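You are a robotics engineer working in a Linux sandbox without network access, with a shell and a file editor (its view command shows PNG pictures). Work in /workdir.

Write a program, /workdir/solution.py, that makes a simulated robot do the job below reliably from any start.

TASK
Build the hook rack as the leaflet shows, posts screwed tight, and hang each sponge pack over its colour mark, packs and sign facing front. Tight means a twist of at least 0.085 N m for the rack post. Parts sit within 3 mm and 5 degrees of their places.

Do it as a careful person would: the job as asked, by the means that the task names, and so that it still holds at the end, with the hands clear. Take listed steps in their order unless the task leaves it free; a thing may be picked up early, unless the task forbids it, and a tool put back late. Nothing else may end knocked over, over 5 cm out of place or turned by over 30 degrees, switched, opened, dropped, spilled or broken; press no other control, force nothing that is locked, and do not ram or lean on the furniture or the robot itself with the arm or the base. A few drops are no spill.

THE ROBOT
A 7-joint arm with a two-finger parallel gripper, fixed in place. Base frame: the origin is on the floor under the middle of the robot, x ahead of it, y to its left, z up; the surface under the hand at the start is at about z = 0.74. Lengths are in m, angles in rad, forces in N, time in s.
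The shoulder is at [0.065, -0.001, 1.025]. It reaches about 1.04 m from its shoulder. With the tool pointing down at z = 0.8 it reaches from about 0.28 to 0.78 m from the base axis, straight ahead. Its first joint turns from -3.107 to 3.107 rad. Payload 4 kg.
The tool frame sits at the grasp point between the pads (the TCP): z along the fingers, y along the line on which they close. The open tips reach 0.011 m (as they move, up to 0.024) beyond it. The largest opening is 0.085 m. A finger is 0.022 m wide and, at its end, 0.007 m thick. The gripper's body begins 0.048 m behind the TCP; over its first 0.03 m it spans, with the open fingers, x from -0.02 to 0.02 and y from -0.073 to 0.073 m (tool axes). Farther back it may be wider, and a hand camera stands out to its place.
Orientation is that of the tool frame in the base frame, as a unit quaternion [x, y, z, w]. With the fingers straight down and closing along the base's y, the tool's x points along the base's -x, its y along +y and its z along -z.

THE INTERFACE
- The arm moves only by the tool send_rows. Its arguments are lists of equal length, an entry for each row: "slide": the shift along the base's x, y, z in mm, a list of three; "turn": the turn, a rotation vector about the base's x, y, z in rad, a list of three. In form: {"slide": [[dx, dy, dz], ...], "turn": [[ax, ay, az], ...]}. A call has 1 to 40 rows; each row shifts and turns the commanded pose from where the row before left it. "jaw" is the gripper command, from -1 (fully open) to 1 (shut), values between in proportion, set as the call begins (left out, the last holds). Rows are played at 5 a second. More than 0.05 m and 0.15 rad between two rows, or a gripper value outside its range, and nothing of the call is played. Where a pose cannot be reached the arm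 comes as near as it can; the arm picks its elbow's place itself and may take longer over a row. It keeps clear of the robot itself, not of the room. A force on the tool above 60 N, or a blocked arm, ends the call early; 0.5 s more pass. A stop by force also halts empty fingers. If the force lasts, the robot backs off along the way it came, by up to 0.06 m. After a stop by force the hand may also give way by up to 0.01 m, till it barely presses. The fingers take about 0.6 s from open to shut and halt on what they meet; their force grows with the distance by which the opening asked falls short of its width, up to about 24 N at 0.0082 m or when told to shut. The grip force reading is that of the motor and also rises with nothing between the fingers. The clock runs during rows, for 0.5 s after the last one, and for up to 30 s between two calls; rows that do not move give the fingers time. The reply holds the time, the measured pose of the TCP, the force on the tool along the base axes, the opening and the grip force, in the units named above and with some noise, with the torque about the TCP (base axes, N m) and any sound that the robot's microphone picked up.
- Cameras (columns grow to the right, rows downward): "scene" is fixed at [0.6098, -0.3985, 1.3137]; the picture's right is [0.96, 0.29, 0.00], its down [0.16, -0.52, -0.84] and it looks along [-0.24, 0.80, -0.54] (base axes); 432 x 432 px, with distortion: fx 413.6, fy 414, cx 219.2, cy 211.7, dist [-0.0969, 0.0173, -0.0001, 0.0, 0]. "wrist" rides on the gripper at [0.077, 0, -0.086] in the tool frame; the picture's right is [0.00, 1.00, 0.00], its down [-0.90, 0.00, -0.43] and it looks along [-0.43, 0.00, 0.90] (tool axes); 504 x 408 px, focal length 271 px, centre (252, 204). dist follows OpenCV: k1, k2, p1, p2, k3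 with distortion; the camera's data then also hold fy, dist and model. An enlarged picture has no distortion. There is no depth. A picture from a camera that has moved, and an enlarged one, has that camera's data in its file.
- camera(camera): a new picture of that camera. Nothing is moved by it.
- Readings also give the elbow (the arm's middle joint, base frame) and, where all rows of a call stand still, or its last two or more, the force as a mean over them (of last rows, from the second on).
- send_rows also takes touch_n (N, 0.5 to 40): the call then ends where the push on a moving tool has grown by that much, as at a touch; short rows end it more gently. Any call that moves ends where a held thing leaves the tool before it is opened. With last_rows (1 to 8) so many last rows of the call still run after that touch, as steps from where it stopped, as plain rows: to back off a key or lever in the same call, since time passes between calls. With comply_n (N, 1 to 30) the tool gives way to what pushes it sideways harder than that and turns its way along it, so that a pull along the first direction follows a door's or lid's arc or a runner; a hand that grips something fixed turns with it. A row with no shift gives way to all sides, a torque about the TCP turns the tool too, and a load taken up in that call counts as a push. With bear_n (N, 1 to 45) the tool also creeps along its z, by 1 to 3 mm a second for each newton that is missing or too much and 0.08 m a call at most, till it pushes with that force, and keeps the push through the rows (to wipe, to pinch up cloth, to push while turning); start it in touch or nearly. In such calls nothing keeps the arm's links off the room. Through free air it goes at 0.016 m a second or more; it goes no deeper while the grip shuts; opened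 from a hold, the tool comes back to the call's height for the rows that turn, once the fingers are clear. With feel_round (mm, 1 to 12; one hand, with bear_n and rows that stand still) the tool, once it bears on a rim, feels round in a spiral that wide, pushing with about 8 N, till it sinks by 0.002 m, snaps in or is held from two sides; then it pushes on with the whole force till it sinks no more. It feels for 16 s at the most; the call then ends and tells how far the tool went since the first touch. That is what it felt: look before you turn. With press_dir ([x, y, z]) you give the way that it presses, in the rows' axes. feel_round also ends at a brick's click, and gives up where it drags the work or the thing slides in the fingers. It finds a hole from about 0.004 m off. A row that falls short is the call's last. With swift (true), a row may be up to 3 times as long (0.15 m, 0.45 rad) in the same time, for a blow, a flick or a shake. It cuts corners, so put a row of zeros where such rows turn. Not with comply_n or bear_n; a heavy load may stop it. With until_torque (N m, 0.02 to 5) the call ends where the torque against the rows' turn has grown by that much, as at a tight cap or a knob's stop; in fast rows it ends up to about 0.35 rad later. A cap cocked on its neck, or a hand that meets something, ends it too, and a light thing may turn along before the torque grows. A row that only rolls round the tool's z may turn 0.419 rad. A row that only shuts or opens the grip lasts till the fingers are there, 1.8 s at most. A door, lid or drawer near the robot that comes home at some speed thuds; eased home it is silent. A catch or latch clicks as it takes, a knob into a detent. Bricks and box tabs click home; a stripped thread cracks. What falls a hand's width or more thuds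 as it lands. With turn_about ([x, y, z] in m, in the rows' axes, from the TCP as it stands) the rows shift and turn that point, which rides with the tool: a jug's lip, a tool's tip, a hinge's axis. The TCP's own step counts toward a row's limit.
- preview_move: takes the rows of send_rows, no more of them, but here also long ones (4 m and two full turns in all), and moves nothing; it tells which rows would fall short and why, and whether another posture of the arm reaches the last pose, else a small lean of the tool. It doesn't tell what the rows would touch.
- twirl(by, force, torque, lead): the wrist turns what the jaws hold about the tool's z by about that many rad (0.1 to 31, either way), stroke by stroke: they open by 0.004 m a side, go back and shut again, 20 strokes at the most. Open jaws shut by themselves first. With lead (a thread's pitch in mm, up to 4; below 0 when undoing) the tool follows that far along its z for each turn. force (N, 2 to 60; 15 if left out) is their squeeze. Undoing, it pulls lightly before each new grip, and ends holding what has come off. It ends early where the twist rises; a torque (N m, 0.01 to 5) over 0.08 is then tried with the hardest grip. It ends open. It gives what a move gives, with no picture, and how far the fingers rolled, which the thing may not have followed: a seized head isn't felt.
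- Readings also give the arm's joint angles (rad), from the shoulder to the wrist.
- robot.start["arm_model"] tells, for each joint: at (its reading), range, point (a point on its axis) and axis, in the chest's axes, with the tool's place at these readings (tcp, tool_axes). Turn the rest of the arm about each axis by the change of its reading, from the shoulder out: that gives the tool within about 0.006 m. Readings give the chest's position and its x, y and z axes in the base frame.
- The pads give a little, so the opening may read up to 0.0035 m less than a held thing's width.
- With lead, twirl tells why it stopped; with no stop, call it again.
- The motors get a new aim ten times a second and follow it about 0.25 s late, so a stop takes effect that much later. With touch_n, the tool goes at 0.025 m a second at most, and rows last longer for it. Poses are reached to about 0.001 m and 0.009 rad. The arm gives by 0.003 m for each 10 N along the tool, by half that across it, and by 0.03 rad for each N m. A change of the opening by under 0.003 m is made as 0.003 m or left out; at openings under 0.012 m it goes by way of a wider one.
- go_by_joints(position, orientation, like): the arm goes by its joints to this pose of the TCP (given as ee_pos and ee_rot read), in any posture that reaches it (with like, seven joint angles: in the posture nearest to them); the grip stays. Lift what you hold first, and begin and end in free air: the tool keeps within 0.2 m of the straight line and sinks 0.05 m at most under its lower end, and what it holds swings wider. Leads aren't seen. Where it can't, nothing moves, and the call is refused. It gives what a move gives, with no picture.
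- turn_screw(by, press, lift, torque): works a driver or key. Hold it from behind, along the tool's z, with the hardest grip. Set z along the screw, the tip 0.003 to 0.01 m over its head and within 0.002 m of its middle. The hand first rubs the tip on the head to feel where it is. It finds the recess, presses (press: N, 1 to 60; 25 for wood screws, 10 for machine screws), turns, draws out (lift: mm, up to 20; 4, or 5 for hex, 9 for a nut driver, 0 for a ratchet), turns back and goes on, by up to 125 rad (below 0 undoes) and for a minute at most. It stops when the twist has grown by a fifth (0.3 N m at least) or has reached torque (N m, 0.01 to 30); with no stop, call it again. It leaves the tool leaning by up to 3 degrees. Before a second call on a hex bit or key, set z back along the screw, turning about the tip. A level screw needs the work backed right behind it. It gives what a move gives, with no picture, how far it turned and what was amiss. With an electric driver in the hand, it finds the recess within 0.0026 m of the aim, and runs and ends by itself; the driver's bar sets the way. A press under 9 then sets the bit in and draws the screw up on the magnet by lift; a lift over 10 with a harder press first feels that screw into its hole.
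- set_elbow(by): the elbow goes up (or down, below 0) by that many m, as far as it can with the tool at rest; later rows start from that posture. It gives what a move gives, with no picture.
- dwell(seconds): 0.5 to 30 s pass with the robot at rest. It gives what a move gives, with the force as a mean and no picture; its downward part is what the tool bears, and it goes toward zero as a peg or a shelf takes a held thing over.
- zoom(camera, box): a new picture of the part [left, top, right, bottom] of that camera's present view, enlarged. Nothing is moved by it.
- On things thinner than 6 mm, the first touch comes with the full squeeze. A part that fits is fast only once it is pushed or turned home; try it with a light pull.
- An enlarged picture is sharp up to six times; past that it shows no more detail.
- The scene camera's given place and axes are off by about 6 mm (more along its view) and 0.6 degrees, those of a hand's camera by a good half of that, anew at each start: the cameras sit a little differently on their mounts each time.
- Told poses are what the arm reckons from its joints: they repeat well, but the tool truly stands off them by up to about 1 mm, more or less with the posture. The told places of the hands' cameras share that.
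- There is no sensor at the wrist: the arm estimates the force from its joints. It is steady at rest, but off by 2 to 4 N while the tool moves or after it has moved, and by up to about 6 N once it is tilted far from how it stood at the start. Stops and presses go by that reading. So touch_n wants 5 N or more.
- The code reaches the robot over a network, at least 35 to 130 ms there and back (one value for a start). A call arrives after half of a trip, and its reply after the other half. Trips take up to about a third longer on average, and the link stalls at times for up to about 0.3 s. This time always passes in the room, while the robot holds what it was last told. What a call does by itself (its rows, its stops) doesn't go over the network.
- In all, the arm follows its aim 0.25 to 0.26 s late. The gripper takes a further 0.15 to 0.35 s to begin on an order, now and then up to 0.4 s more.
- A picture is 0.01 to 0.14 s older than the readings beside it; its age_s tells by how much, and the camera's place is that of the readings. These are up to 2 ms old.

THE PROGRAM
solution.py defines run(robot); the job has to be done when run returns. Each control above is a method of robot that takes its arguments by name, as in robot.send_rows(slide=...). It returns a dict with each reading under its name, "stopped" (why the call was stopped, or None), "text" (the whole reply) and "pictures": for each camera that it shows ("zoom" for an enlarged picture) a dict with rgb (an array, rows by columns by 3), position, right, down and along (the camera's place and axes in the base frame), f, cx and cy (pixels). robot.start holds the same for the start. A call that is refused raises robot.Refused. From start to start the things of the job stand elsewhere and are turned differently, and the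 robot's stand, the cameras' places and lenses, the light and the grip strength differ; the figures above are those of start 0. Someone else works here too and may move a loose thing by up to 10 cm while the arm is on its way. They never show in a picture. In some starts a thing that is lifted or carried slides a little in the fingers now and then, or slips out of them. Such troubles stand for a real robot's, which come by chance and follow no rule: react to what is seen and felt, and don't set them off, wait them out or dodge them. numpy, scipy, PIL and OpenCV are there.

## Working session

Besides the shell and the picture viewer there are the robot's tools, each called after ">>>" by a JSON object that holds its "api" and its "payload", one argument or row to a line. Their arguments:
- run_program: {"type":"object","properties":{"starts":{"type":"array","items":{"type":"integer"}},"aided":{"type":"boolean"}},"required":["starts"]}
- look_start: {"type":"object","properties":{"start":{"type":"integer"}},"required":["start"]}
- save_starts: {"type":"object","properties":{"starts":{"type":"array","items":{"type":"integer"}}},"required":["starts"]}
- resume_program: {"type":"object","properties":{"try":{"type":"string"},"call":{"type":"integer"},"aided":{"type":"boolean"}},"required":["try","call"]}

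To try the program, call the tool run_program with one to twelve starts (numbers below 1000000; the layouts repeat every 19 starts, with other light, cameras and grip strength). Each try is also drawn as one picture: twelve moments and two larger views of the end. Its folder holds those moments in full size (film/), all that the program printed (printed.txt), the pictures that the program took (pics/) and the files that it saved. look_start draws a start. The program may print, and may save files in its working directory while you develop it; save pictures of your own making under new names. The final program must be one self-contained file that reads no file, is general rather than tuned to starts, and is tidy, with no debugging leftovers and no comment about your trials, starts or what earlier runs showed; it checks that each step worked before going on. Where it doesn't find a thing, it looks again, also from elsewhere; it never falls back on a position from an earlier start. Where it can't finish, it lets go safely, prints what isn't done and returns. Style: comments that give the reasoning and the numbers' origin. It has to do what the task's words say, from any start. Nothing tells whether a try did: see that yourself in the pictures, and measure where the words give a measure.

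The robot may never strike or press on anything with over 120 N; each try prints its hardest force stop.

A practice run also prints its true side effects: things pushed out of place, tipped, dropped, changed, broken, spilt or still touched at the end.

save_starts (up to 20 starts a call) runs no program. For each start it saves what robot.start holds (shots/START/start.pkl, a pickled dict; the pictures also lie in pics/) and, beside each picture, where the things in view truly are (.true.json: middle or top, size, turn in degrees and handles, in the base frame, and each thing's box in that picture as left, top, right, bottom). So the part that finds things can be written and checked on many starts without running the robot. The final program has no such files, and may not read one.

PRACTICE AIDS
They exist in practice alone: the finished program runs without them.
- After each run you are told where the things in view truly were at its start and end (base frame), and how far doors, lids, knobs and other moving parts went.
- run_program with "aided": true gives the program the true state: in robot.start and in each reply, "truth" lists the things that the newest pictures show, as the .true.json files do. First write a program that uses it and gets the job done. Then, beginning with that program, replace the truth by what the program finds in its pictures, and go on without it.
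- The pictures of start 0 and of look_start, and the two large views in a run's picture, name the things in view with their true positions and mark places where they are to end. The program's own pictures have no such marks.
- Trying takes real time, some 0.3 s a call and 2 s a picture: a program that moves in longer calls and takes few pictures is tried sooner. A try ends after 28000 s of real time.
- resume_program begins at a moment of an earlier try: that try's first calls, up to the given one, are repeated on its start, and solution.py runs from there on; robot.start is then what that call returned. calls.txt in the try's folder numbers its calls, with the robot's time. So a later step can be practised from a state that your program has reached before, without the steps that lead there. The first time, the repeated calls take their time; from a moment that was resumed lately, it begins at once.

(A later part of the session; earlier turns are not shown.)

```bash
cd /workdir && cat src/h_job.py | sed -n 1,420p
```

```text
# ---------------------------------------------------------------- the job

class Slot:
    """A place in the rack for one part, which comes down into it from a height.

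    The part is in once it is no more than slack short of its place.
    """

    def __init__(self, name, kind, place, height=0.0, slack=2.0):
        self.name, self.kind, self.place, self.height, self.slack = name, kind, place, height, slack
        self.offers = PACK_OFFERS if kind is PACKS else OFFERS


# Where a part won't go on, it is offered again this far aside (mm, mm, degrees), as the fits are close.
OFFERS = [shift(x, y) @ turn(Z * yaw * DEG) for x, y, yaw in (
    (0, 0, 0), (0, 0.8, 0), (0, -0.8, 0), (1.3, 0, 0), (-1.3, 0, 0), (0, 0, 0.5), (0, 0, -0.5),
    (0, 1.8, 0), (0, -1.8, 0))]
# For a pack its hook is taken to dip and swivel by these degrees: earlier packs tip the bar by up to 3.
PACK_OFFERS = [turn((dip * DEG, 0, yaw * DEG))
               for dip, yaw in ((1.2, 0), (3.2, 0), (-0.8, 0), (1.2, 2), (1.2, -2), (5, 0))]
BAR_Y, BAR_Z = STUDS[0][1], PLATE + SHOULDER + 0.5
HOOKS_Z = BAR_Z + NOTCH_FLOOR + ROD_Z
SIDES = ("left", "middle", "right")
PACK_Y = -34.0  # the leaflet's view from above has the packs this far in front of the bar
# In the leaflet's order. Each part starts about 10 mm above whatever it goes onto.
# A post sinks onto its stud only as far as the thread's start, about 5 mm above the plate.
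SLOTS = ([Slot(f"{side} post", POSTS, shift(x, y, PLATE), 22, 7.5) for side, (x, y) in zip(SIDES[::2], STUDS)]
         + [Slot("bar", BARS, shift(0, BAR_Y, BAR_Z), 47, 5)]
         + [Slot(f"{side} hook", HOOKS, shift(x, BAR_Y, BAR_Z + NOTCH_FLOOR), 32, 2.2) for side, x in zip(SIDES, MARKS)]
         + [Slot(f"{side} pack", PACKS, shift(x, BAR_Y + PACK_Y, BAR_Z + NOTCH_FLOOR + ROD_Z - 6 - HOLE_Z), 0, 4)
            for side, x in zip(SIDES, MARKS)]
         + [Slot("sign", SIGNS, shift(0, BAR_Y, BAR_Z + BAR_HEIGHT), 29, 6)])
HOOK_SAG = 3 * DEG  # the play of its saddle lets a hook dip by this much
LEVELLING = [grip for x in (-35, 35) for grip in grips((x, 0, 6), Y, [0], 6, 0)]  # on the bar, between the hooks
DRAW = 2.5      # the rings' play of 0.7 mm, and what the arm gives under about 3 N
OVERTILT = DEG  # about what the pads give under the packs' leverage
PRESS = 14      # N: with what a part is pushed home; the pads hold about twice that
SHOVING = 8     # the opening with which a part is pushed: a broad front, with no gap for a hook's saddle
RELEASE = 8     # how much wider than a part the fingers open to let it go
TWIST = 0.15    # N m: well over the 0.085 asked for, as the wrist only estimates it
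REACH = 695     # how far from its first axis the arm can hold a post upright over a stud
SETBACKS = 8    # the job is given up after so many in a row


class Job:
    def __init__(self, robot):
        self.robot, self.arm = robot, Arm(robot)
        self.scene, self.mark_colours, self.surveyed = None, None, False
        self.held, self.grip, self.hold = None, None, None  # the part, how it is held, its pose in the tool
        self.setbacks = 0

    # ------------------------------------------------------------ getting about

    def body(self):
        shape = hand(round(self.arm.opening))
        return shape + self.held.kind.shape.moved(self.hold) if self.held else shape

    def play(self, poses, **options):
        stopped = self.arm.play(poses, **options)
        if stopped:
            raise Trouble(f"the arm stopped: {stopped}")

    def move(self, goal, speed=20, **options):
        self.play(glide(self.arm.tool, goal, speed), **options)

    def ways(self, start, goal, clear):
        """Clear ways up, across and down between two poses, the lowest first, as the arguments for each leg's glide.

        A part is rather carried round things than high over them, as long as it stays over the table.
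        """
        arm = self.arm

        def raised(T, height, upright):
            T = pose((*T[:2, 3], max(T[2, 3], height)), tool_axes(tool_yaw(T)) if upright else T[:3, :3])
            return T if arm.strain(T) < 1.5 else arm.within_reach(T, T[:3, 3])

        lowest, halfway = max(start[2, 3], goal[2, 3]), (start + goal)[:3, 3] / 2
        aside = unit(np.cross((goal - start)[:3, 3], Z))
        bows = [by * aside for by in (0, 50, -50, 100, -100, 150, -150)
                if by == 0 or self.held and self.scene.on_table(halfway + by * aside)]
        for height, upright in [(0, False), *itertools.product(np.arange(lowest, max(lowest, 1100) + 90, 30), (0, 1))]:
            up, over = (raised(T, height, upright) if height else T for T in (start, goal))
            rise, fall = glide(start, up, 25), glide(over, goal, 25)
            spin = wrap(tool_yaw(over) - tool_yaw(up))
            turns = [(spin, 0), (spin - np.copysign(FULL, spin), 0), (spin, FULL), (spin, -FULL)]
            for turning, bow in itertools.product(turns, bows) if clear(rise + fall) else []:
                across = glide(up, over, 25, *turning, bow)
                if arm.can_follow(rise + across + fall) and clear(across):
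                    yield [(start, up), (up, over, *turning, bow), (over, goal)]

    def exits(self, T, clear):
        """For a hand that is under something: poses back along its fingers, or aside, from which it can rise."""
        near = [T @ shift(z=-back) for back in (60, 120, 180)]
        near += [pose(by * heading(angle)) @ T for by in (40, 80, 130) for angle in np.arange(12) * FULL / 12]
        return list(itertools.islice((E for E in near if self.arm.strain(E) < np.inf
                                      and clear(glide(T, E, 15) + glide(E, shift(z=150) @ E, 25))), 2))

    def clear_way(self, goal, hazards=NOTHING):
        """The lowest way to a pose that passes well clear of everything, and of some further points; or None.

        If it can, it also leaves room for the held part to slide or swing down in the fingers.
        """
        here, body = self.arm.tool, self.body()
        points = np.vstack([self.scene.obstacles(self.held), hazards]) if self.scene else NOTHING
        ends = [(T[:3, 3], min(8, clearance(points, body, T) - 1.5)) for T in (here, goal)]
        if ends[1][1] < -0.5:
            return None

        def roomy(T):
            # Near its ends a way may be as tight as they are.
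            wanted = min(20, *(room + max(0, np.linalg.norm(T[:3, 3] - end) - 90) / 4 for end, room in ends))
            lower = min(sag, *(np.linalg.norm(T[:2, 3] - end[:2]) for end, _ in ends))
            return clearance(points, body, T) >= wanted and all(
                clearance(points, self.held.kind.shape, shift(z=-by) @ T @ self.hold) > 2
                for by in np.arange(lower, 10, -15))

        def clear(poses):
            return all(map(roomy, poses))

        for sag in (self.held.kind.sag, 0) if self.held else (0,):
            for legs in self.ways(here, goal, clear):
                return legs
        for start, end in list(itertools.product(*([T, *self.exits(T, clear)] for T in (here, goal))))[1:]:
            for legs in self.ways(start, end, clear):
                return [(here, start), *legs, (end, goal)]
        return None

    def travel(self, goal, hazards=NOTHING):
        arm = self.arm
        if arm.flipped and not self.held:
            LOG('flipped', arm.reply['joint angles'])
            arm.unwind()
        legs = self.clear_way(goal, hazards) or len(hazards) and self.clear_way(goal)
        if not legs:
            raise Trouble("there is no clear way for the hand")
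        self.play([T for a, b, *more in legs for T in glide(a, b, 30 if self.held else 45, *more)])
        arm.raise_elbow()
        if np.linalg.norm((arm.tool - goal)[:3, 3]) > 30:  #DBG
            LOG('missed', (arm.tool - goal)[:3, 3], rotvec(arm.tool @ inv(goal)), arm.reply['joint angles'])  #DBG

    def reach(self, goal):
        """Travel to a pose that has to be met closely."""
        arm = self.arm
        self.travel(goal)
        if np.linalg.norm((arm.tool - goal)[:3, 3]) > 2:  # as when it set out pressing on something
            self.move(goal, 8, touch_n=10)
        if np.linalg.norm((arm.tool - goal)[:3, 3]) > 4 or np.linalg.norm(rotvec(arm.tool @ inv(goal))) > 0.04:
            LOG('missed', (arm.tool - goal)[:3, 3], rotvec(arm.tool @ inv(goal)), arm.reply['joint angles'])
            raise Trouble("the arm fell short of a pose")

    def look_from(self, point, out, aside, up, pitch=15, yaw=0):
        """Bring the camera to a place given from a point, as the robot faces it.

        If there is no room or reach for that, it goes higher, and then nearer to the robot. The fingers
        open out of the picture only there, as they may not have the room where the hand comes from.
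        """
        arm, hazards = self.arm, self.scene.hazards()
        azimuth, points = bearing(point - arm.shoulder), np.vstack([self.scene.obstacles(), hazards])
        for nearer, more in itertools.product((0, 70, 140, 210), range(0, 200, 20)):
            eye = point + (out - nearer) * heading(azimuth) + aside * heading(azimuth + HALF / 2) + (up + more) * Z
            T = arm.viewpoint(eye, azimuth + yaw * DEG, pitch)
            if arm.strain(T) < np.inf and clearance(points, hand(85), T) > 25:
                break
        else:
            raise Trouble("no room to look from")
        self.travel(T, hazards)
        if arm.opening < 80:
            arm.jaws(85)

    def round_the_rack(self):
        """Bring the camera to three places over the rack, one after the other."""
        for aside in (-110, 0, 110):
            yield self.look_from(apply(self.scene.base, (0, 0, BAR_Z - 20)), -90, aside, 230, 32)

    # ------------------------------------------------------------ finding things

    def prepare(self):
        """Find the base, calibrate the camera on it, and survey the table."""
        arm = self.arm
        start = arm.azimuth(arm.tool)
        arm.unwind()
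        arm.jaws(85)
        for radius, swing in itertools.product((520, 620, 430), (-20, -40, 0, -60, 20, -80, 40, 60)):
            azimuth = start + swing * DEG
            self.travel(arm.viewpoint(arm.shoulder * [1, 1, 0] + radius * heading(azimuth) + 1180 * Z, azimuth, 22))
            base = find_base(arm.picture())
            if base is not None:
                break
        else:
            raise Trouble("the base is nowhere to be seen")
        self.scene = scene = Scene(base)
        views, close = [], []
        # From this high the hand clears the posts, and on the robot's side it clears the leaflet.
        marks = apply(base, np.vstack(BASE.drawn)[:, :3])
        for out, aside, pitch, yaw in ((-130, 0, 25, 0), (-20, 150, 0, 80), (-20, -90, 35, 80), (60, 0, 0, 0),
                                       (-20, -150, 0, -80), (-20, 90, 35, -80)):
            self.look_from(marks.mean(0), out, aside, 320, pitch, yaw)
            views.append(arm.picture())
            close.append(arm.close_up(marks))
        fingers = arm.close_up(apply(arm.tool, Shape(pads(arm.opening)).corners))
        arm.mount, scene.base, score = calibrate(close, fingers, base)
        LOG('mount', arm.mount[:3, 3], rotvec(arm.mount) * 1000, desc(scene.base), score)
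        if score < 0.5:
            raise Trouble("the camera's calibration doesn't fit")
        for view in views:
            view.remount(arm.mount)
        scene.table_colour = table_colour(views, scene.base)
        self.mark_colours = [hue(views, apply(scene.base, circle((x, MARK_Y, PLATE), 6)[:, :3])) for x in MARKS]
        self.survey(views)
        self.surveyed = True

    def survey(self, views=(), shift_by=0):
        """Look over the whole table; shift_by moves the viewpoints, to see past what hid something."""
        scene, views = self.scene, list(views)
        centre = scene.base[:3, 3]
        for out, aside, pitch in ((20, 280, 18), (20, 0, 18), (20, -280, 18),
                                  (-190, -260, 20), (-190, 0, 15), (-190, 260, 20)):
            self.look_from(centre, out + shift_by / 2, aside + shift_by, 400, pitch)
            views.append(self.arm.mosaic())
        middle = pose((*centre[:2], TABLE)) @ turn(Z * bearing(centre - self.arm.shoulder)) @ shift(x=-30)
        half = (340, 520)
        if scene.leaflet is None:
            field = Field(views, middle, half, scene.table_colour, 4)
            field.explain(BASE, scene.base, flat=True)
            guess = field.search(LEAFLET_FOOT, turn(-Z * 135 * DEG), 1, HALF / 2)[0]  # it faces the robot
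            scene.leaflet = fit(LEAFLET_FOOT, guess, views, (5, 5, 0.5, 0.3, 0.3, 2), (4, 2, 1))[0]
        field = scene.take_stock(views, middle, half)
        scene.clutter = field.clutter()
        if scene.complete and not any(thing.doubtful for thing in scene.loose):
            scene.strangers = scene.clutter
        scene.note_ground(field.grid[field.top])

    def find_rack(self):
        """Look for the base again after it has moved."""
        arm, scene, views = self.arm, self.scene, []
        for aside in (-110, 110):
            self.look_from(scene.base[:3, 3], -60, aside, 400)
            views.append(arm.picture())
        for base in (B for B in map(find_base, views) if B is not None):
            scene.move_rack(pose((*base[:2, 3], scene.base[2, 3])) @ turn(Z * bearing(base[:3, 0])))
        scene.remeasure_rack(views, 3)
        self.survey(views)

    def close_ups(self, thing, extra=False):
        """Whole and enlarged pictures of a thing, from its left and right."""
        arm, whole, close = self.arm, [], []
        side = np.sign(np.cross(thing.middle - arm.shoulder, arm.tool[:3, 3] - thing.middle)[2]) or 1
        for out, aside, pitch in [(-60, 90 * side, 15), (-60, -90 * side, 15)] + [(90, 0, 0)] * extra:
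            self.look_from(thing.middle, out, aside, 220, pitch)
            whole.append(arm.picture())
            close.append(arm.close_up(thing.solid.corners))
        return whole, close

    def face(self, thing, views):
        """Tell a part's front from its back; if these views don't, by looking squarely at its faces."""
        arm, others = self.arm, self.scene.others(thing)
        thing.read_print(views, others)
        normal = apply(turn(-Z * bearing(thing.middle - arm.shoulder)), thing.pose[:3, 1])
        for out, aside, _ in sorted([170 * normal, -170 * normal], key=lambda v: v[0]):
            if not thing.faced:
                self.look_from(thing.middle, out, aside, 220, 15 - out / 7)
                thing.read_print([arm.close_up(thing.solid.corners)], others)

    def candidates(self, slot):
        """The loose parts that could go into a slot: first one that is at it, then upright and plain ones."""
        things = [t for t in self.scene.loose if t.kind is slot.kind]
        if slot.kind is PACKS:
            wanted = MARKS.index(round(slot.place[0, 3]))
            things = [t for t in things if np.argmax(np.array(self.mark_colours) @ t.colour) == wanted]
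        middle = apply(self.scene.base @ slot.place, slot.kind.middle)
        return sorted(things, key=lambda t: (t.snags, np.linalg.norm(t.middle - middle) > 45,
                                             t.pose[2, 2] < 0.9, -t.score))

    def nearly_in(self, thing, slot):
        off = inv(self.scene.base @ slot.place) @ thing.pose
        return (thing.kind is not POSTS and np.linalg.norm(off[:3, 3]) < 35
                and min(np.linalg.norm(rotvec(off @ turn(Z * spin))) for spin in thing.kind.spins) < 25 * DEG)

    def confirm(self, thing, again):
        """Measure a loose part closely. If it isn't there, search round its place. Tells whether it is known now."""
        scene = self.scene
        whole, close = self.close_ups(thing, extra=again)
        others = scene.others(thing)
        now = thing.remeasured(close, others, closely=True)
        LOG('close', thing.kind.name, desc(now.pose), round(now.score, 2), (now.middle - thing.middle))
        # In an unusual pose fewer of its edges may show, so a second look asks for less.
        if now.score > (1, 0.85)[again] * thing.kind.sure and scene.possible(now) and not scene.scenery(now):
            thing.pose, thing.score, thing.strayed = now.pose, now.score, False
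            if thing.kind is BARS:
                thing.read_notches(close, others)
            if not thing.faced:
                self.face(thing, close)
            return thing.faced
        scene.discard(thing)
        if again and thing.score > 0:
            scene.mirages.append(thing)
        self.search_round(thing.middle, whole)
        return False

    def search_round(self, point, views):
        patch = pose((*point[:2], TABLE)) @ turn(Z * bearing(point - self.arm.shoulder))
        self.scene.take_stock(views, patch, (170, 170), leaning=True)

    def hunt(self, attempt):
        """Look for missing parts in the rack and all over the table, and closely at whatever unknown thing is new."""
        views = [self.arm.picture() for _ in self.round_the_rack()] if self.scene.fitted else []
        self.survey(views, (0, 70, -70)[attempt % 3])
        self.check_doubts()
        for heap in self.scene.new_heaps():
            if not self.scene.complete:
                self.search_round(heap, self.close_ups(Thing(PACKS, pose((*heap[:2], TABLE))), extra=True)[0])
        self.check_doubts()

    def locate(self, slot):
        """A loose part for a slot, measured closely just now."""
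        self.scene.mirages.clear()
        for attempt in range(7):
            if not self.candidates(slot) or attempt == 4:
                self.hunt(attempt + self.setbacks)
            for thing in self.candidates(slot)[:1]:
                if self.confirm(thing, attempt > 0):
                    return thing
        raise Lost(f"no {slot.kind.name} is to be found")

    # ------------------------------------------------------------ planning a grip

    def route(self, slot, offer=np.eye(4)):
        """The poses through which a part goes into its slot."""
        place = self.scene.base @ slot.place
        if slot.kind is not PACKS:
            return [shift(z=slot.height) @ place @ offer, place @ offer]
        # The hole follows the hook's rod over its bent tip, and then sinks onto it. The rod dips
        # under the pack, which takes it 1 mm toward the bar.
        hook = self.scene.fitted[slot.name.replace("pack", "hook")].pose @ offer
        holes = apply(hook, [np.array(HOOK_TIP) - 26 * Y, np.array(HOOK_TIP) - 6 * Y, HOOK_TIP,
                             (0, BEND_Y, ROD_Z), (0, PACK_Y - 1, ROD_Z), (0, PACK_Y - 1, ROD_Z - 2.7)])
        return [pose(hole - HOLE_Z * Z, place[:3, :3]) for hole in holes]

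    def ranked(self, tool, routes):
        """The routes that the arm can take a part along with the tool at that pose on it.

        The easiest come first, and those that end well away from the table's edge.
        """
        arm, costs = self.arm, []
        for route in routes:
            first, last = route[0] @ tool, route[-1] @ tool
            if last[2, 2] < 0.1:  # the hand doesn't come from below
                costs.append((max(map(arm.strain, (first, last, last @ shift(z=-LEAST_BACK))))
                              + abs(arm.posture(last)[3]) / 5 + 2 * (1 + last[2, 2]), route))
        inland = self.scene.inland(np.array([route[-1][:3, 3] for _, route in costs]).reshape(-1, 3))
        return sorted(((cost + brink, route) for (cost, route), brink in zip(costs, 2.5 - inland.clip(0, 100) / 40)
                       if cost < 8), key=lambda c: c[0])

    @staticmethod
    def first_clear(kind, tool, ranked, points, shut, opened):
        """The first of these routes that has room for the hand, also as it opens and draws back."""
        for cost, route in ranked[:40]:
            tools = [P @ tool for P in route]
            if (all(clearance(points, hand(round(shut)), T) > 1.5 for T in tools[::-1])
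                    and all(clearance(points, hand(round(opened)), tools[-1] @ shift(z=-back)) > 2
                            for back in np.linspace(0, kind.back, 6))):
                return cost, route
        return np.inf, None

    def plan(self, thing, routes, fitting):
        """The easiest grip that takes a part from where it lies along one of the routes.

        Gives the grip, the part's pose as it is to be gripped, and the route; or None.
        """
        if not routes:
            return None
        kind, points = thing.kind, self.scene.obstacles(thing)
        spins = [turn(Z * spin) for spin in kind.spins]
        starts = [[thing.pose @ S] for S in spins]
        routes = [[P @ S for P in route] for route in routes for S in spins]
        options = []
        for grip in (grip for grip in kind.grips if grip.fits or not fitting):
            cost, start = self.first_clear(kind, grip.take, self.ranked(grip.take, starts), points,
                                           grip.width, grip.gap)
            options.append((grip.cost + cost, grip, start))
        best, least = None, np.inf
        for cost, grip, start in sorted(options, key=lambda option: option[0]):
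            if cost >= least - 0.3:  # no better one is to come, or hardly
                break
            more, route = self.first_clear(kind, grip.tool, self.ranked(grip.tool, routes), points,
                                           grip.width, grip.width + RELEASE)
            if cost + more < least:
                best, least = (grip, start[0], route), cost + more
        LOG('plan', kind.name, fitting, round(least, 2), best and (best[0].width, best[0].gap, best[0].take[:3, 2].round(2), np.array(self.arm.posture(best[1] @ best[0].take)), np.array(self.arm.posture(best[2][-1] @ best[0].tool))))
        return best

    def free_places(self, thing, rest, points):
        """For each turn about the vertical, the places on the table that are roomy and near, the best first."""
        scene, kind, origin = self.scene, thing.kind, self.arm.shoulder * [1, 1, 0] + TABLE * Z
        azimuth, tree = bearing(scene.base[:3, 3] - origin), cKDTree(points[:, :2])
        spots = np.array([origin + radius * heading(azimuth + swing)
                          for radius in range(300, 660, 20) for swing in np.arange(-400, 400, 20) / radius])
        spots = spots[scene.on_table(spots)]
        # Should it slip or topple there, it is not to go over the table's edge.
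        costs = np.linalg.norm(spots - thing.middle, axis=1) / 20 - scene.inland(spots).clip(0, 120) / 4
        outline = np.vstack([kind.shape.corners[::2], kind.shape.cloud[::len(kind.shape.cloud) // 50]])
        square = bearing(scene.leaflet[:3, 0]) - bearing(rest[:3, 0])  # a long part fits best along the table's edge
        for yaw in [0] if kind is POSTS and rest[2, 2] > 0.9 else square * kind.long + np.arange(12) * FULL / 12:
            turned = turn(Z * yaw) @ shift(*-apply(rest, kind.middle)[:2]) @ rest
            covered = (spots[:, None] + apply(turned, outline))[..., :2]
            room = tree.query(covered)[0].min(1).clip(0, 45) * scene.on_table(covered).all(1)
            chosen = []
            for i in np.argsort(costs - room):
                if room[i] > 12 and all(np.linalg.norm(spots[i] - other) > 45 for other in chosen):
                    chosen.append(spots[i])
            yield [pose(spot) @ turned for spot in chosen[:30]]

    def places_at_posts(self, rest, points):
        """For each post, the poses all round it in which the sign leans on it like a ladder."""
        rest = turn(Z * HALF * (rest[1, 2] < 0)) @ rest
        gap = apply(rest, SIGN.corners)[:, 1].max() + 8.5  # from the post's axis; the shaft's radius is 7
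        for post in (thing for thing in self.scene.fitted.values() if thing.kind is POSTS):
            places = [pose((*post.pose[:2, 3], TABLE)) @ turn(Z * yaw) @ shift(x, -gap) @ rest
```

```bash
cd /workdir && cat src/h_job.py | sed -n 420,700p
```

```text
            places = [pose((*post.pose[:2, 3], TABLE)) @ turn(Z * yaw) @ shift(x, -gap) @ rest
                      for x in (-20, 20, -45, 45) for yaw in np.arange(36) * FULL / 36]
            yield [P for P in places if self.scene.on_table(apply(P, SIGN.corners)).all()
                   and clearance(points, SIGN, P) > 0.8]

    def parking(self, thing, rest, onward, keep_free=(), strain=0.5):
        """Routes down to places on the table at which one of the onward grips takes the part with little strain."""
        arm, kind, points = self.arm, thing.kind, np.vstack([self.scene.obstacles(thing), *keep_free])
        toppled = inv(rest) @ kind.rests[1][0] if kind is BARS and -0.8 < rest[2, 2] < -0.3 else np.eye(4)
        tools = [(toppled @ turn(Z * spin) @ grip.take, grip.gap) for grip in onward for spin in kind.spins]
        tools = [(tool, gap) for tool, gap in tools if (rest @ tool)[2, 2] < -0.55]

        def handy(P):
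            return all(np.abs(apply(P - T, kind.shape.corners)).max() > 15 for T in thing.tried) and any(
                arm.strain(P @ tool) < strain and all(
                    clearance(points, hand(round(gap)), P @ tool @ shift(z=-back)) > 2.5
                    for back in (0, kind.back / 2, kind.back)) for tool, gap in tools)

        propped = kind is SIGNS and 0.5 < rest[2, 2] < 0.8
        lists = list(self.places_at_posts(rest, points) if propped else self.free_places(thing, rest, points))
        # A hook is let go just above the table, as the fingertips may reach lower than it does.
        return [[shift(z=25) @ P, shift(z=2.5 * (kind is HOOKS)) @ P] for places in lists
                for P in itertools.islice(filter(handy, places), 72 // len(lists))]

    def fitting_grips(self, thing, route):
        """The grips with which a part could go along a route, were it to lie right for them."""
        kind, points = thing.kind, self.scene.obstacles(thing)
        routes = [[P @ turn(Z * spin) for P in route] for spin in kind.spins]
        return [grip for grip in kind.grips if grip.fits and self.first_clear(
            kind, grip.tool, self.ranked(grip.tool, routes), points, grip.width, grip.width + RELEASE)[1]]

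    def rests(self, thing):
        """The ways to set a part down: upright if possible, else more so than it lies, else as it lies."""
        kind, as_it_lies = thing.kind, pose(axes=thing.pose[:3, :3])
        upright, *others = (rest for rest, _ in kind.rests)
        return [upright, *(rest for rest in others + kind.props if rest[2, 2] > thing.pose[2, 2] + 0.3),
                shift(z=-apply(as_it_lies, kind.shape.corners)[:, 2].min()) @ as_it_lies]

    # ------------------------------------------------------------ handling a part

    def squeeze(self):
        """The opening to ask for. A pack is a light carton: 4 mm under its width gives about 7 N."""
        return self.grip.width - 4 if self.held.kind is PACKS else 0

    def holding(self):
        return self.held is not None and self.squeeze() + 1.5 < self.arm.opening < self.grip.width + 3

    def by_pin(self):
        """Whether a post has slid so far that the fingers have shut on its 8 mm pin."""
        return self.held.kind is POSTS and self.arm.opening < 11

    def pick(self, thing, grip, start):
        arm, kind = self.arm, thing.kind
        grip.cost += 0.5  # so that another grip gets its turn if this one keeps failing
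        arm.jaws(grip.gap)
        self.reach(arm.drawn_back(start @ grip.take, kind.back))
        for back, speed in ((15, 10), (0, 4)):
            # The part may have been moved since it was last seen.
            view = arm.close_up(apply(start, kind.shape.corners))
            others = self.scene.others(thing)
            if len(view.edges(kind.shape, start, others)) > 30:  # else the fingers hide it
                start, score = fit(kind.shape, start, [view], (1.5, 1.5, 0.2, 0.1, 0.1, 1), (2, 1, 0.5), others)
                LOG('hover', back, desc(start), round(score, 2))
                if score < 0.65 * kind.sure:
                    raise Trouble(f"the {kind.name} isn't where it was")
            self.move(start @ grip.take @ shift(z=-back), speed, touch_n=8)
        self.held, self.grip, self.hold = thing, grip, inv(grip.tool)
        arm.jaws(self.squeeze())
        LOG('closed', arm.opening, arm.reply['grasp_force'], arm.force)
        if not self.holding() or arm.opening < grip.width - 4:
            self.held = None
            arm.jaws(grip.gap)
            raise Trouble(f"the fingers didn't close on the {kind.name}")
        grip.cost -= 0.5

    def carry(self, P):
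        """Lift the held part and take it to a pose.

        It may slide down on the way and would then strike things sideways, so it comes in from
        above, after another look at how it lies in the fingers.
        """
        arm, points = self.arm, self.scene.obstacles(self.held)
        lifts = [shift(z=by) @ arm.tool for by in (30, 20, 12)]  # less if it lies under the packs
        self.move(max(lifts, key=lambda T: clearance(points, self.body(), T) > 1), 8)
        self.measure_hold()
        if self.held.kind is SIGNS and np.linalg.norm((self.hold @ self.grip.tool)[:3, 3]) > 18:  # of the 30 mm gripped
            raise Trouble("the sign has slid nearly out of the fingers")
        above = shift(z=self.held.kind.sag) @ P @ inv(self.hold)
        above = above if arm.strain(above) < 1.5 else arm.within_reach(above, above[:3, 3])
        if arm.strain(above) < 3 and clearance(points, self.body(), above) > 8:
            self.travel(above)
            self.measure_hold()
        self.reach(P @ inv(self.hold))

    def measure_hold(self, in_rack=False):
        """See how the part lies in the fingers now. In the rack other parts may hide it, which is no fault.

        Between flat pads it can only slide down and swivel. That matters, as one view tells little of depth.
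        """
        arm, kind = self.arm, self.held.kind
        if not self.holding():
            raise Trouble(f"the {kind.name} has slipped out of the fingers")
        T = arm.tool @ self.hold
        view = arm.close_up(apply(T, kind.shape.corners))
        pads, closing = apply(arm.tool, (0, 0, fingertip(arm.opening) - 8)), arm.tool[:3, 1]
        axes = frame(closing, 0.05 * arm.tool[:3, 2] - Z)
        count = 5 if kind.long or self.by_pin() else 3  # these can move further without falling out
        if self.by_pin():
            T = shift(z=min(0, pads[2] - 8 - apply(T, Z * SHOULDER)[2])) @ T
        guesses = [pose(slide * axes[:, 1]) @ turn(closing * swivel * DEG, pads) @ T
                   for slide in (0, 4, 8, 14, 21)[:count] for swivel in (0, -5, 5, -11, 11)[:count]]
        slack = (3 if self.by_pin() else 0.25, 3, 0.3, 0.5, 0.5, 4)
        if kind is SIGNS and self.grip.fits:
            # It is seen edge on, so how far it has slid is told by the size of its ring.
            ring = arm.close_up(apply(T, circle(near_ring(T, view.eye), 14)[:, :3]))
            T = best_fit(RIMS, guesses, [ring], (3, 20, 1, 2, 0.1, 0.1), (3, 1.5, 0.7, 0.3, 0.12), None, axes, pads)[0]
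            guesses, slack = [T if in_rack else sight_through_ring(T, ring)], (0.1, 0.1, 0.3, 0.5, 0.5, 0.05)
        T, score = best_fit(kind.shape, guesses, [view], slack, (3, 1.5, 0.7, 0.4),
                            self.scene.others(self.held), axes, pads)
        D = inv(arm.tool) @ T @ self.grip.tool  #DBG
        LOG('hold', apply(D, Z * (fingertip(arm.opening) - 8)) - Z * (fingertip(arm.opening) - 8), rotvec(D) / DEG, round(score, 2))
        if score > 0.65 * kind.sure:
            self.hold = inv(arm.tool) @ T
        elif not in_rack:
            raise Trouble(f"the {kind.name} doesn't lie in the fingers as it should")
        self.held.pose = arm.tool @ self.hold
        return view

    def follow(self, route, force=7):
        """Take the held part slowly along a route, up to a touch. Gives the tool poses that it passed."""
        arm = self.arm
        tools = [arm.tool] + [P @ inv(self.hold) for P in route]
        poses = [T for a, b in zip(tools, tools[1:]) for T in glide(a, b, 3)]
        arm.play(poses, touch_n=force)
        return poses[:1 + np.argmin([np.linalg.norm((T - arm.tool)[:3, 3]) for T in poses])]

    def let_go(self):
        arm, thing = self.arm, self.held
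        thing.pose, self.held = arm.tool @ self.hold, None
        arm.jaws(self.grip.width + RELEASE)
        self.move(arm.drawn_back(arm.tool, thing.kind.back), 8)

    def set_down(self, route):
        """Lower the held part onto the table. The route's end is aimed past, as only a touch is sure."""
        self.measure_hold()
        end = shift(z=-0.5) @ route[-1]
        self.follow([route[0], end], 5)
        if (self.arm.tool @ self.hold - end)[2, 3] > 3:  # so early a touch may be the error of the force's estimate
            self.follow([end], 5)
        self.let_go()

    def park(self, thing, fitting=(), keep_free=()):
        """Move a part to a free place, for when it is in the way or no grip takes it straight to its slot.

        Best is a place from which one of the fitting grips takes it. Else it should be one from which it can
        be turned further up, with the hand off the table and within 55 degrees of upright, or at worst 78.
        """
        rests = self.rests(thing)
        turning = [[grip for grip in thing.kind.grips if any(
            angle_between(T[:3, 2], -Z) < lean * DEG and clearance(NOTHING, hand(round(grip.width + RELEASE)), T) > 0
            for T in (shift(z=TABLE) @ rest @ grip.tool for rest in rests[:-1]))] for lean in (55, 78)]
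        thing.tried.append(thing.pose)
        for strain, rest in itertools.product((0.5, 2.5), rests):
            for onward in (fitting, *turning):
                plan = onward and self.plan(thing, self.parking(thing, rest, onward, keep_free, strain), False)
                if plan:
                    grip, start, route = plan
                    self.pick(thing, grip, start)
                    self.carry(route[0])
                    thing.score = 1.0  # the first choice among its like from now on
                    self.set_down(route)
                    return True
        thing.snags += 1
        return False

    def shoves(self, thing, points):
        """The shifts along the table that bring a part further into the open, each with the room that it then has."""
        scene, tall = self.scene, cKDTree(points[points[:, 2] > TABLE + 30, :2])
        in_the_way = points[points[:, 2] > thing.solid.corners[:, 2].min() + 6]
        for angle in np.arange(16) * FULL / 16:
            most = max(35, tall.query(thing.middle[:2])[0])  # the upright hand needs 40 to 60 mm
            for length in range(10, 200, 10):
                way = length * heading(angle)
                T, middle = pose(way) @ thing.pose, thing.middle + way
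                if (thing.kind.shape.distance(apply(inv(T), in_the_way)).min() < min(3, length / 10 - 2)
                        or scene.inland(middle) < min(20, scene.inland(thing.middle)) or most > 80):
                    break
                room = tall.query(middle[:2])[0]
                if room > most + 15:
                    most = room
                    yield way, room

    def shove(self, thing):
        """Push or rake a part that no grip can get at into the open. Tells whether the hand has room for that."""
        arm, points, fingers = self.arm, self.scene.obstacles(thing), hand(SHOVING)
        cloud = apply(thing.pose, thing.kind.shape.cloud)
        middle, height, everything, options = cloud.mean(0), np.ptp(cloud[:, 2]), np.vstack([points, cloud]), []
        level = cloud[:, 2].min() + np.clip(height / 4, 5, 10)  # low, so that it slides rather than tips
        ways = list(self.shoves(thing, points))
        for lean, swing, yaw in itertools.product((0, 15, 28, 40, 52, 65), *[np.arange(16) * FULL / 16] * 2):
            T = turn(heading(swing) * lean * DEG) @ pose(axes=tool_axes(yaw)) @ shift(z=-fingertip(SHOVING))
            T = pose((*middle[:2], level - apply(T, Shape(pads(SHOVING)).corners)[:, 2].min())) @ T
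            if (lean or not swing) and arm.strain(T) < 3 and clearance(points, fingers, T) > 2:
                # The fingers should meet it squarely, with their flanks or their backs.
                options += [(arm.strain(T) + lean / 20 + np.linalg.norm(way) / 60 - min(room, 70) / 12
                             + abs(np.sin(2 * (yaw - bearing(way)))), way, T) for way, room in ways]
        for _, way, T in sorted(options, key=lambda option: option[0])[:1500]:
            behind = next(by for by in itertools.count(10, 4) 
                          if fingers.distance(apply(inv(T), cloud[::3] + by * unit(way))).min() > 3)
            start = pose(-behind * unit(way)) @ T
            end, leave = pose(way + 4 * unit(way)) @ start, pose(way) @ start
            for over in (start, shift(z=height) @ start):
                inward, outward = [over @ shift(z=-60), over, start], [start, end, leave, leave @ shift(z=-60)]
                if all(arm.strain(P) < 3.5 and clearance(near, fingers, P) > 2
                       for near, stops in ((everything, inward[::-1]), (points, outward))
                       for a, b in zip(stops, stops[1:]) for P in glide(a, b, 15)):
                    LOG('shove', thing.kind.name, way @ self.scene.base[:3, :3], T[:3, 2] @ self.scene.base[:3, :3], np.array(arm.posture(T)))
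                    self.push(thing, way, inward, outward)
                    return True
        return False

    def push(self, thing, way, inward, outward):
        arm = self.arm
        arm.jaws(SHOVING)
        self.reach(inward[0])
        thing.score, thing.snags = 0.0, 0  # it will have to be looked for
        for T in inward[1:]:
            self.move(T, 5, touch_n=8)
        thing.pose = pose(way) @ thing.pose
        for T in outward[1:]:
            self.move(T, 5, touch_n=8)

    def clear_round(self, points, within, without=None):
        """Park the loose part that lies nearest to some points. Tells whether there was one, and it has gone."""
        thing = self.scene.neighbour(points, within, without)
        return thing is not None and (not self.confirm(thing, False) or self.park(thing, keep_free=[points]))

    def free_hand(self):
        """Leave the hand empty and clear after a setback."""
        arm, thing = self.arm, self.held
        if self.holding():
            thing.pose = arm.tool @ self.hold
            if any(self.nearly_in(thing, slot) for slot in self.undone() if slot.kind is thing.kind is PACKS):
                return self.let_go()  # it is on its hook, which would come along
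            tool, points = inv(self.hold), self.scene.obstacles(thing)
            for rest in self.rests(thing):
                routes = [[P @ turn(Z * spin) for P in route]
                          for route in self.parking(thing, rest, thing.kind.grips) for spin in thing.kind.spins]
                _, route = self.first_clear(thing.kind, tool, self.ranked(tool, routes), points,
                                            arm.opening, arm.opening + RELEASE)
                if route and self.clear_way(route[0] @ tool):
                    self.reach(route[0] @ tool)
                    break
            self.follow([shift(z=TABLE - arm.tool[2, 3]) @ arm.tool @ self.hold], 5)
            self.let_go()
            # It may have slid far in the fingers, so its height is better told by the table.
            thing.pose = shift(z=TABLE - thing.solid.corners[:, 2].min()) @ thing.pose
            return
        if thing:  # it has dropped, most likely onto the table below
            T = arm.tool @ self.hold
            thing.pose = pose((*T[:2, 3], TABLE)) @ turn(Z * bearing(T[:3, 0])) @ thing.kind.rests[0][0]
            self.held, thing.faced, thing.score = None, not thing.kind.front, 0.0
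            arm.jaws(self.grip.gap)
        arm.move(arm.drawn_back(arm.tool, 60), 10)
        if thing and any(np.linalg.norm((P - thing.pose)[:2, 3]) < 50 for P in self.scene.perches(thing.kind)):
            self.look_in_rack(thing)

    def look_in_rack(self, thing):
        """See whether the rack has caught a part that dropped over it."""
        scene, views = self.scene, [self.arm.picture() for _ in self.round_the_rack()]
        scene.loose.remove(thing)
        for found in scene.identify(views, thing.kind, 1, [(scene.perches(thing.kind), True)]):
            thing.pose = found.pose
        scene.loose.append(thing)

    def check_doubts(self):
        """Look closely at the parts that have dropped, or that matched only weakly from afar."""
        for _ in range(5):
            doubtful = [t for t in self.scene.loose if t.kind.holds and t.doubtful]
            if doubtful:
                self.confirm(min(doubtful, key=lambda thing: thing.score), True)
```

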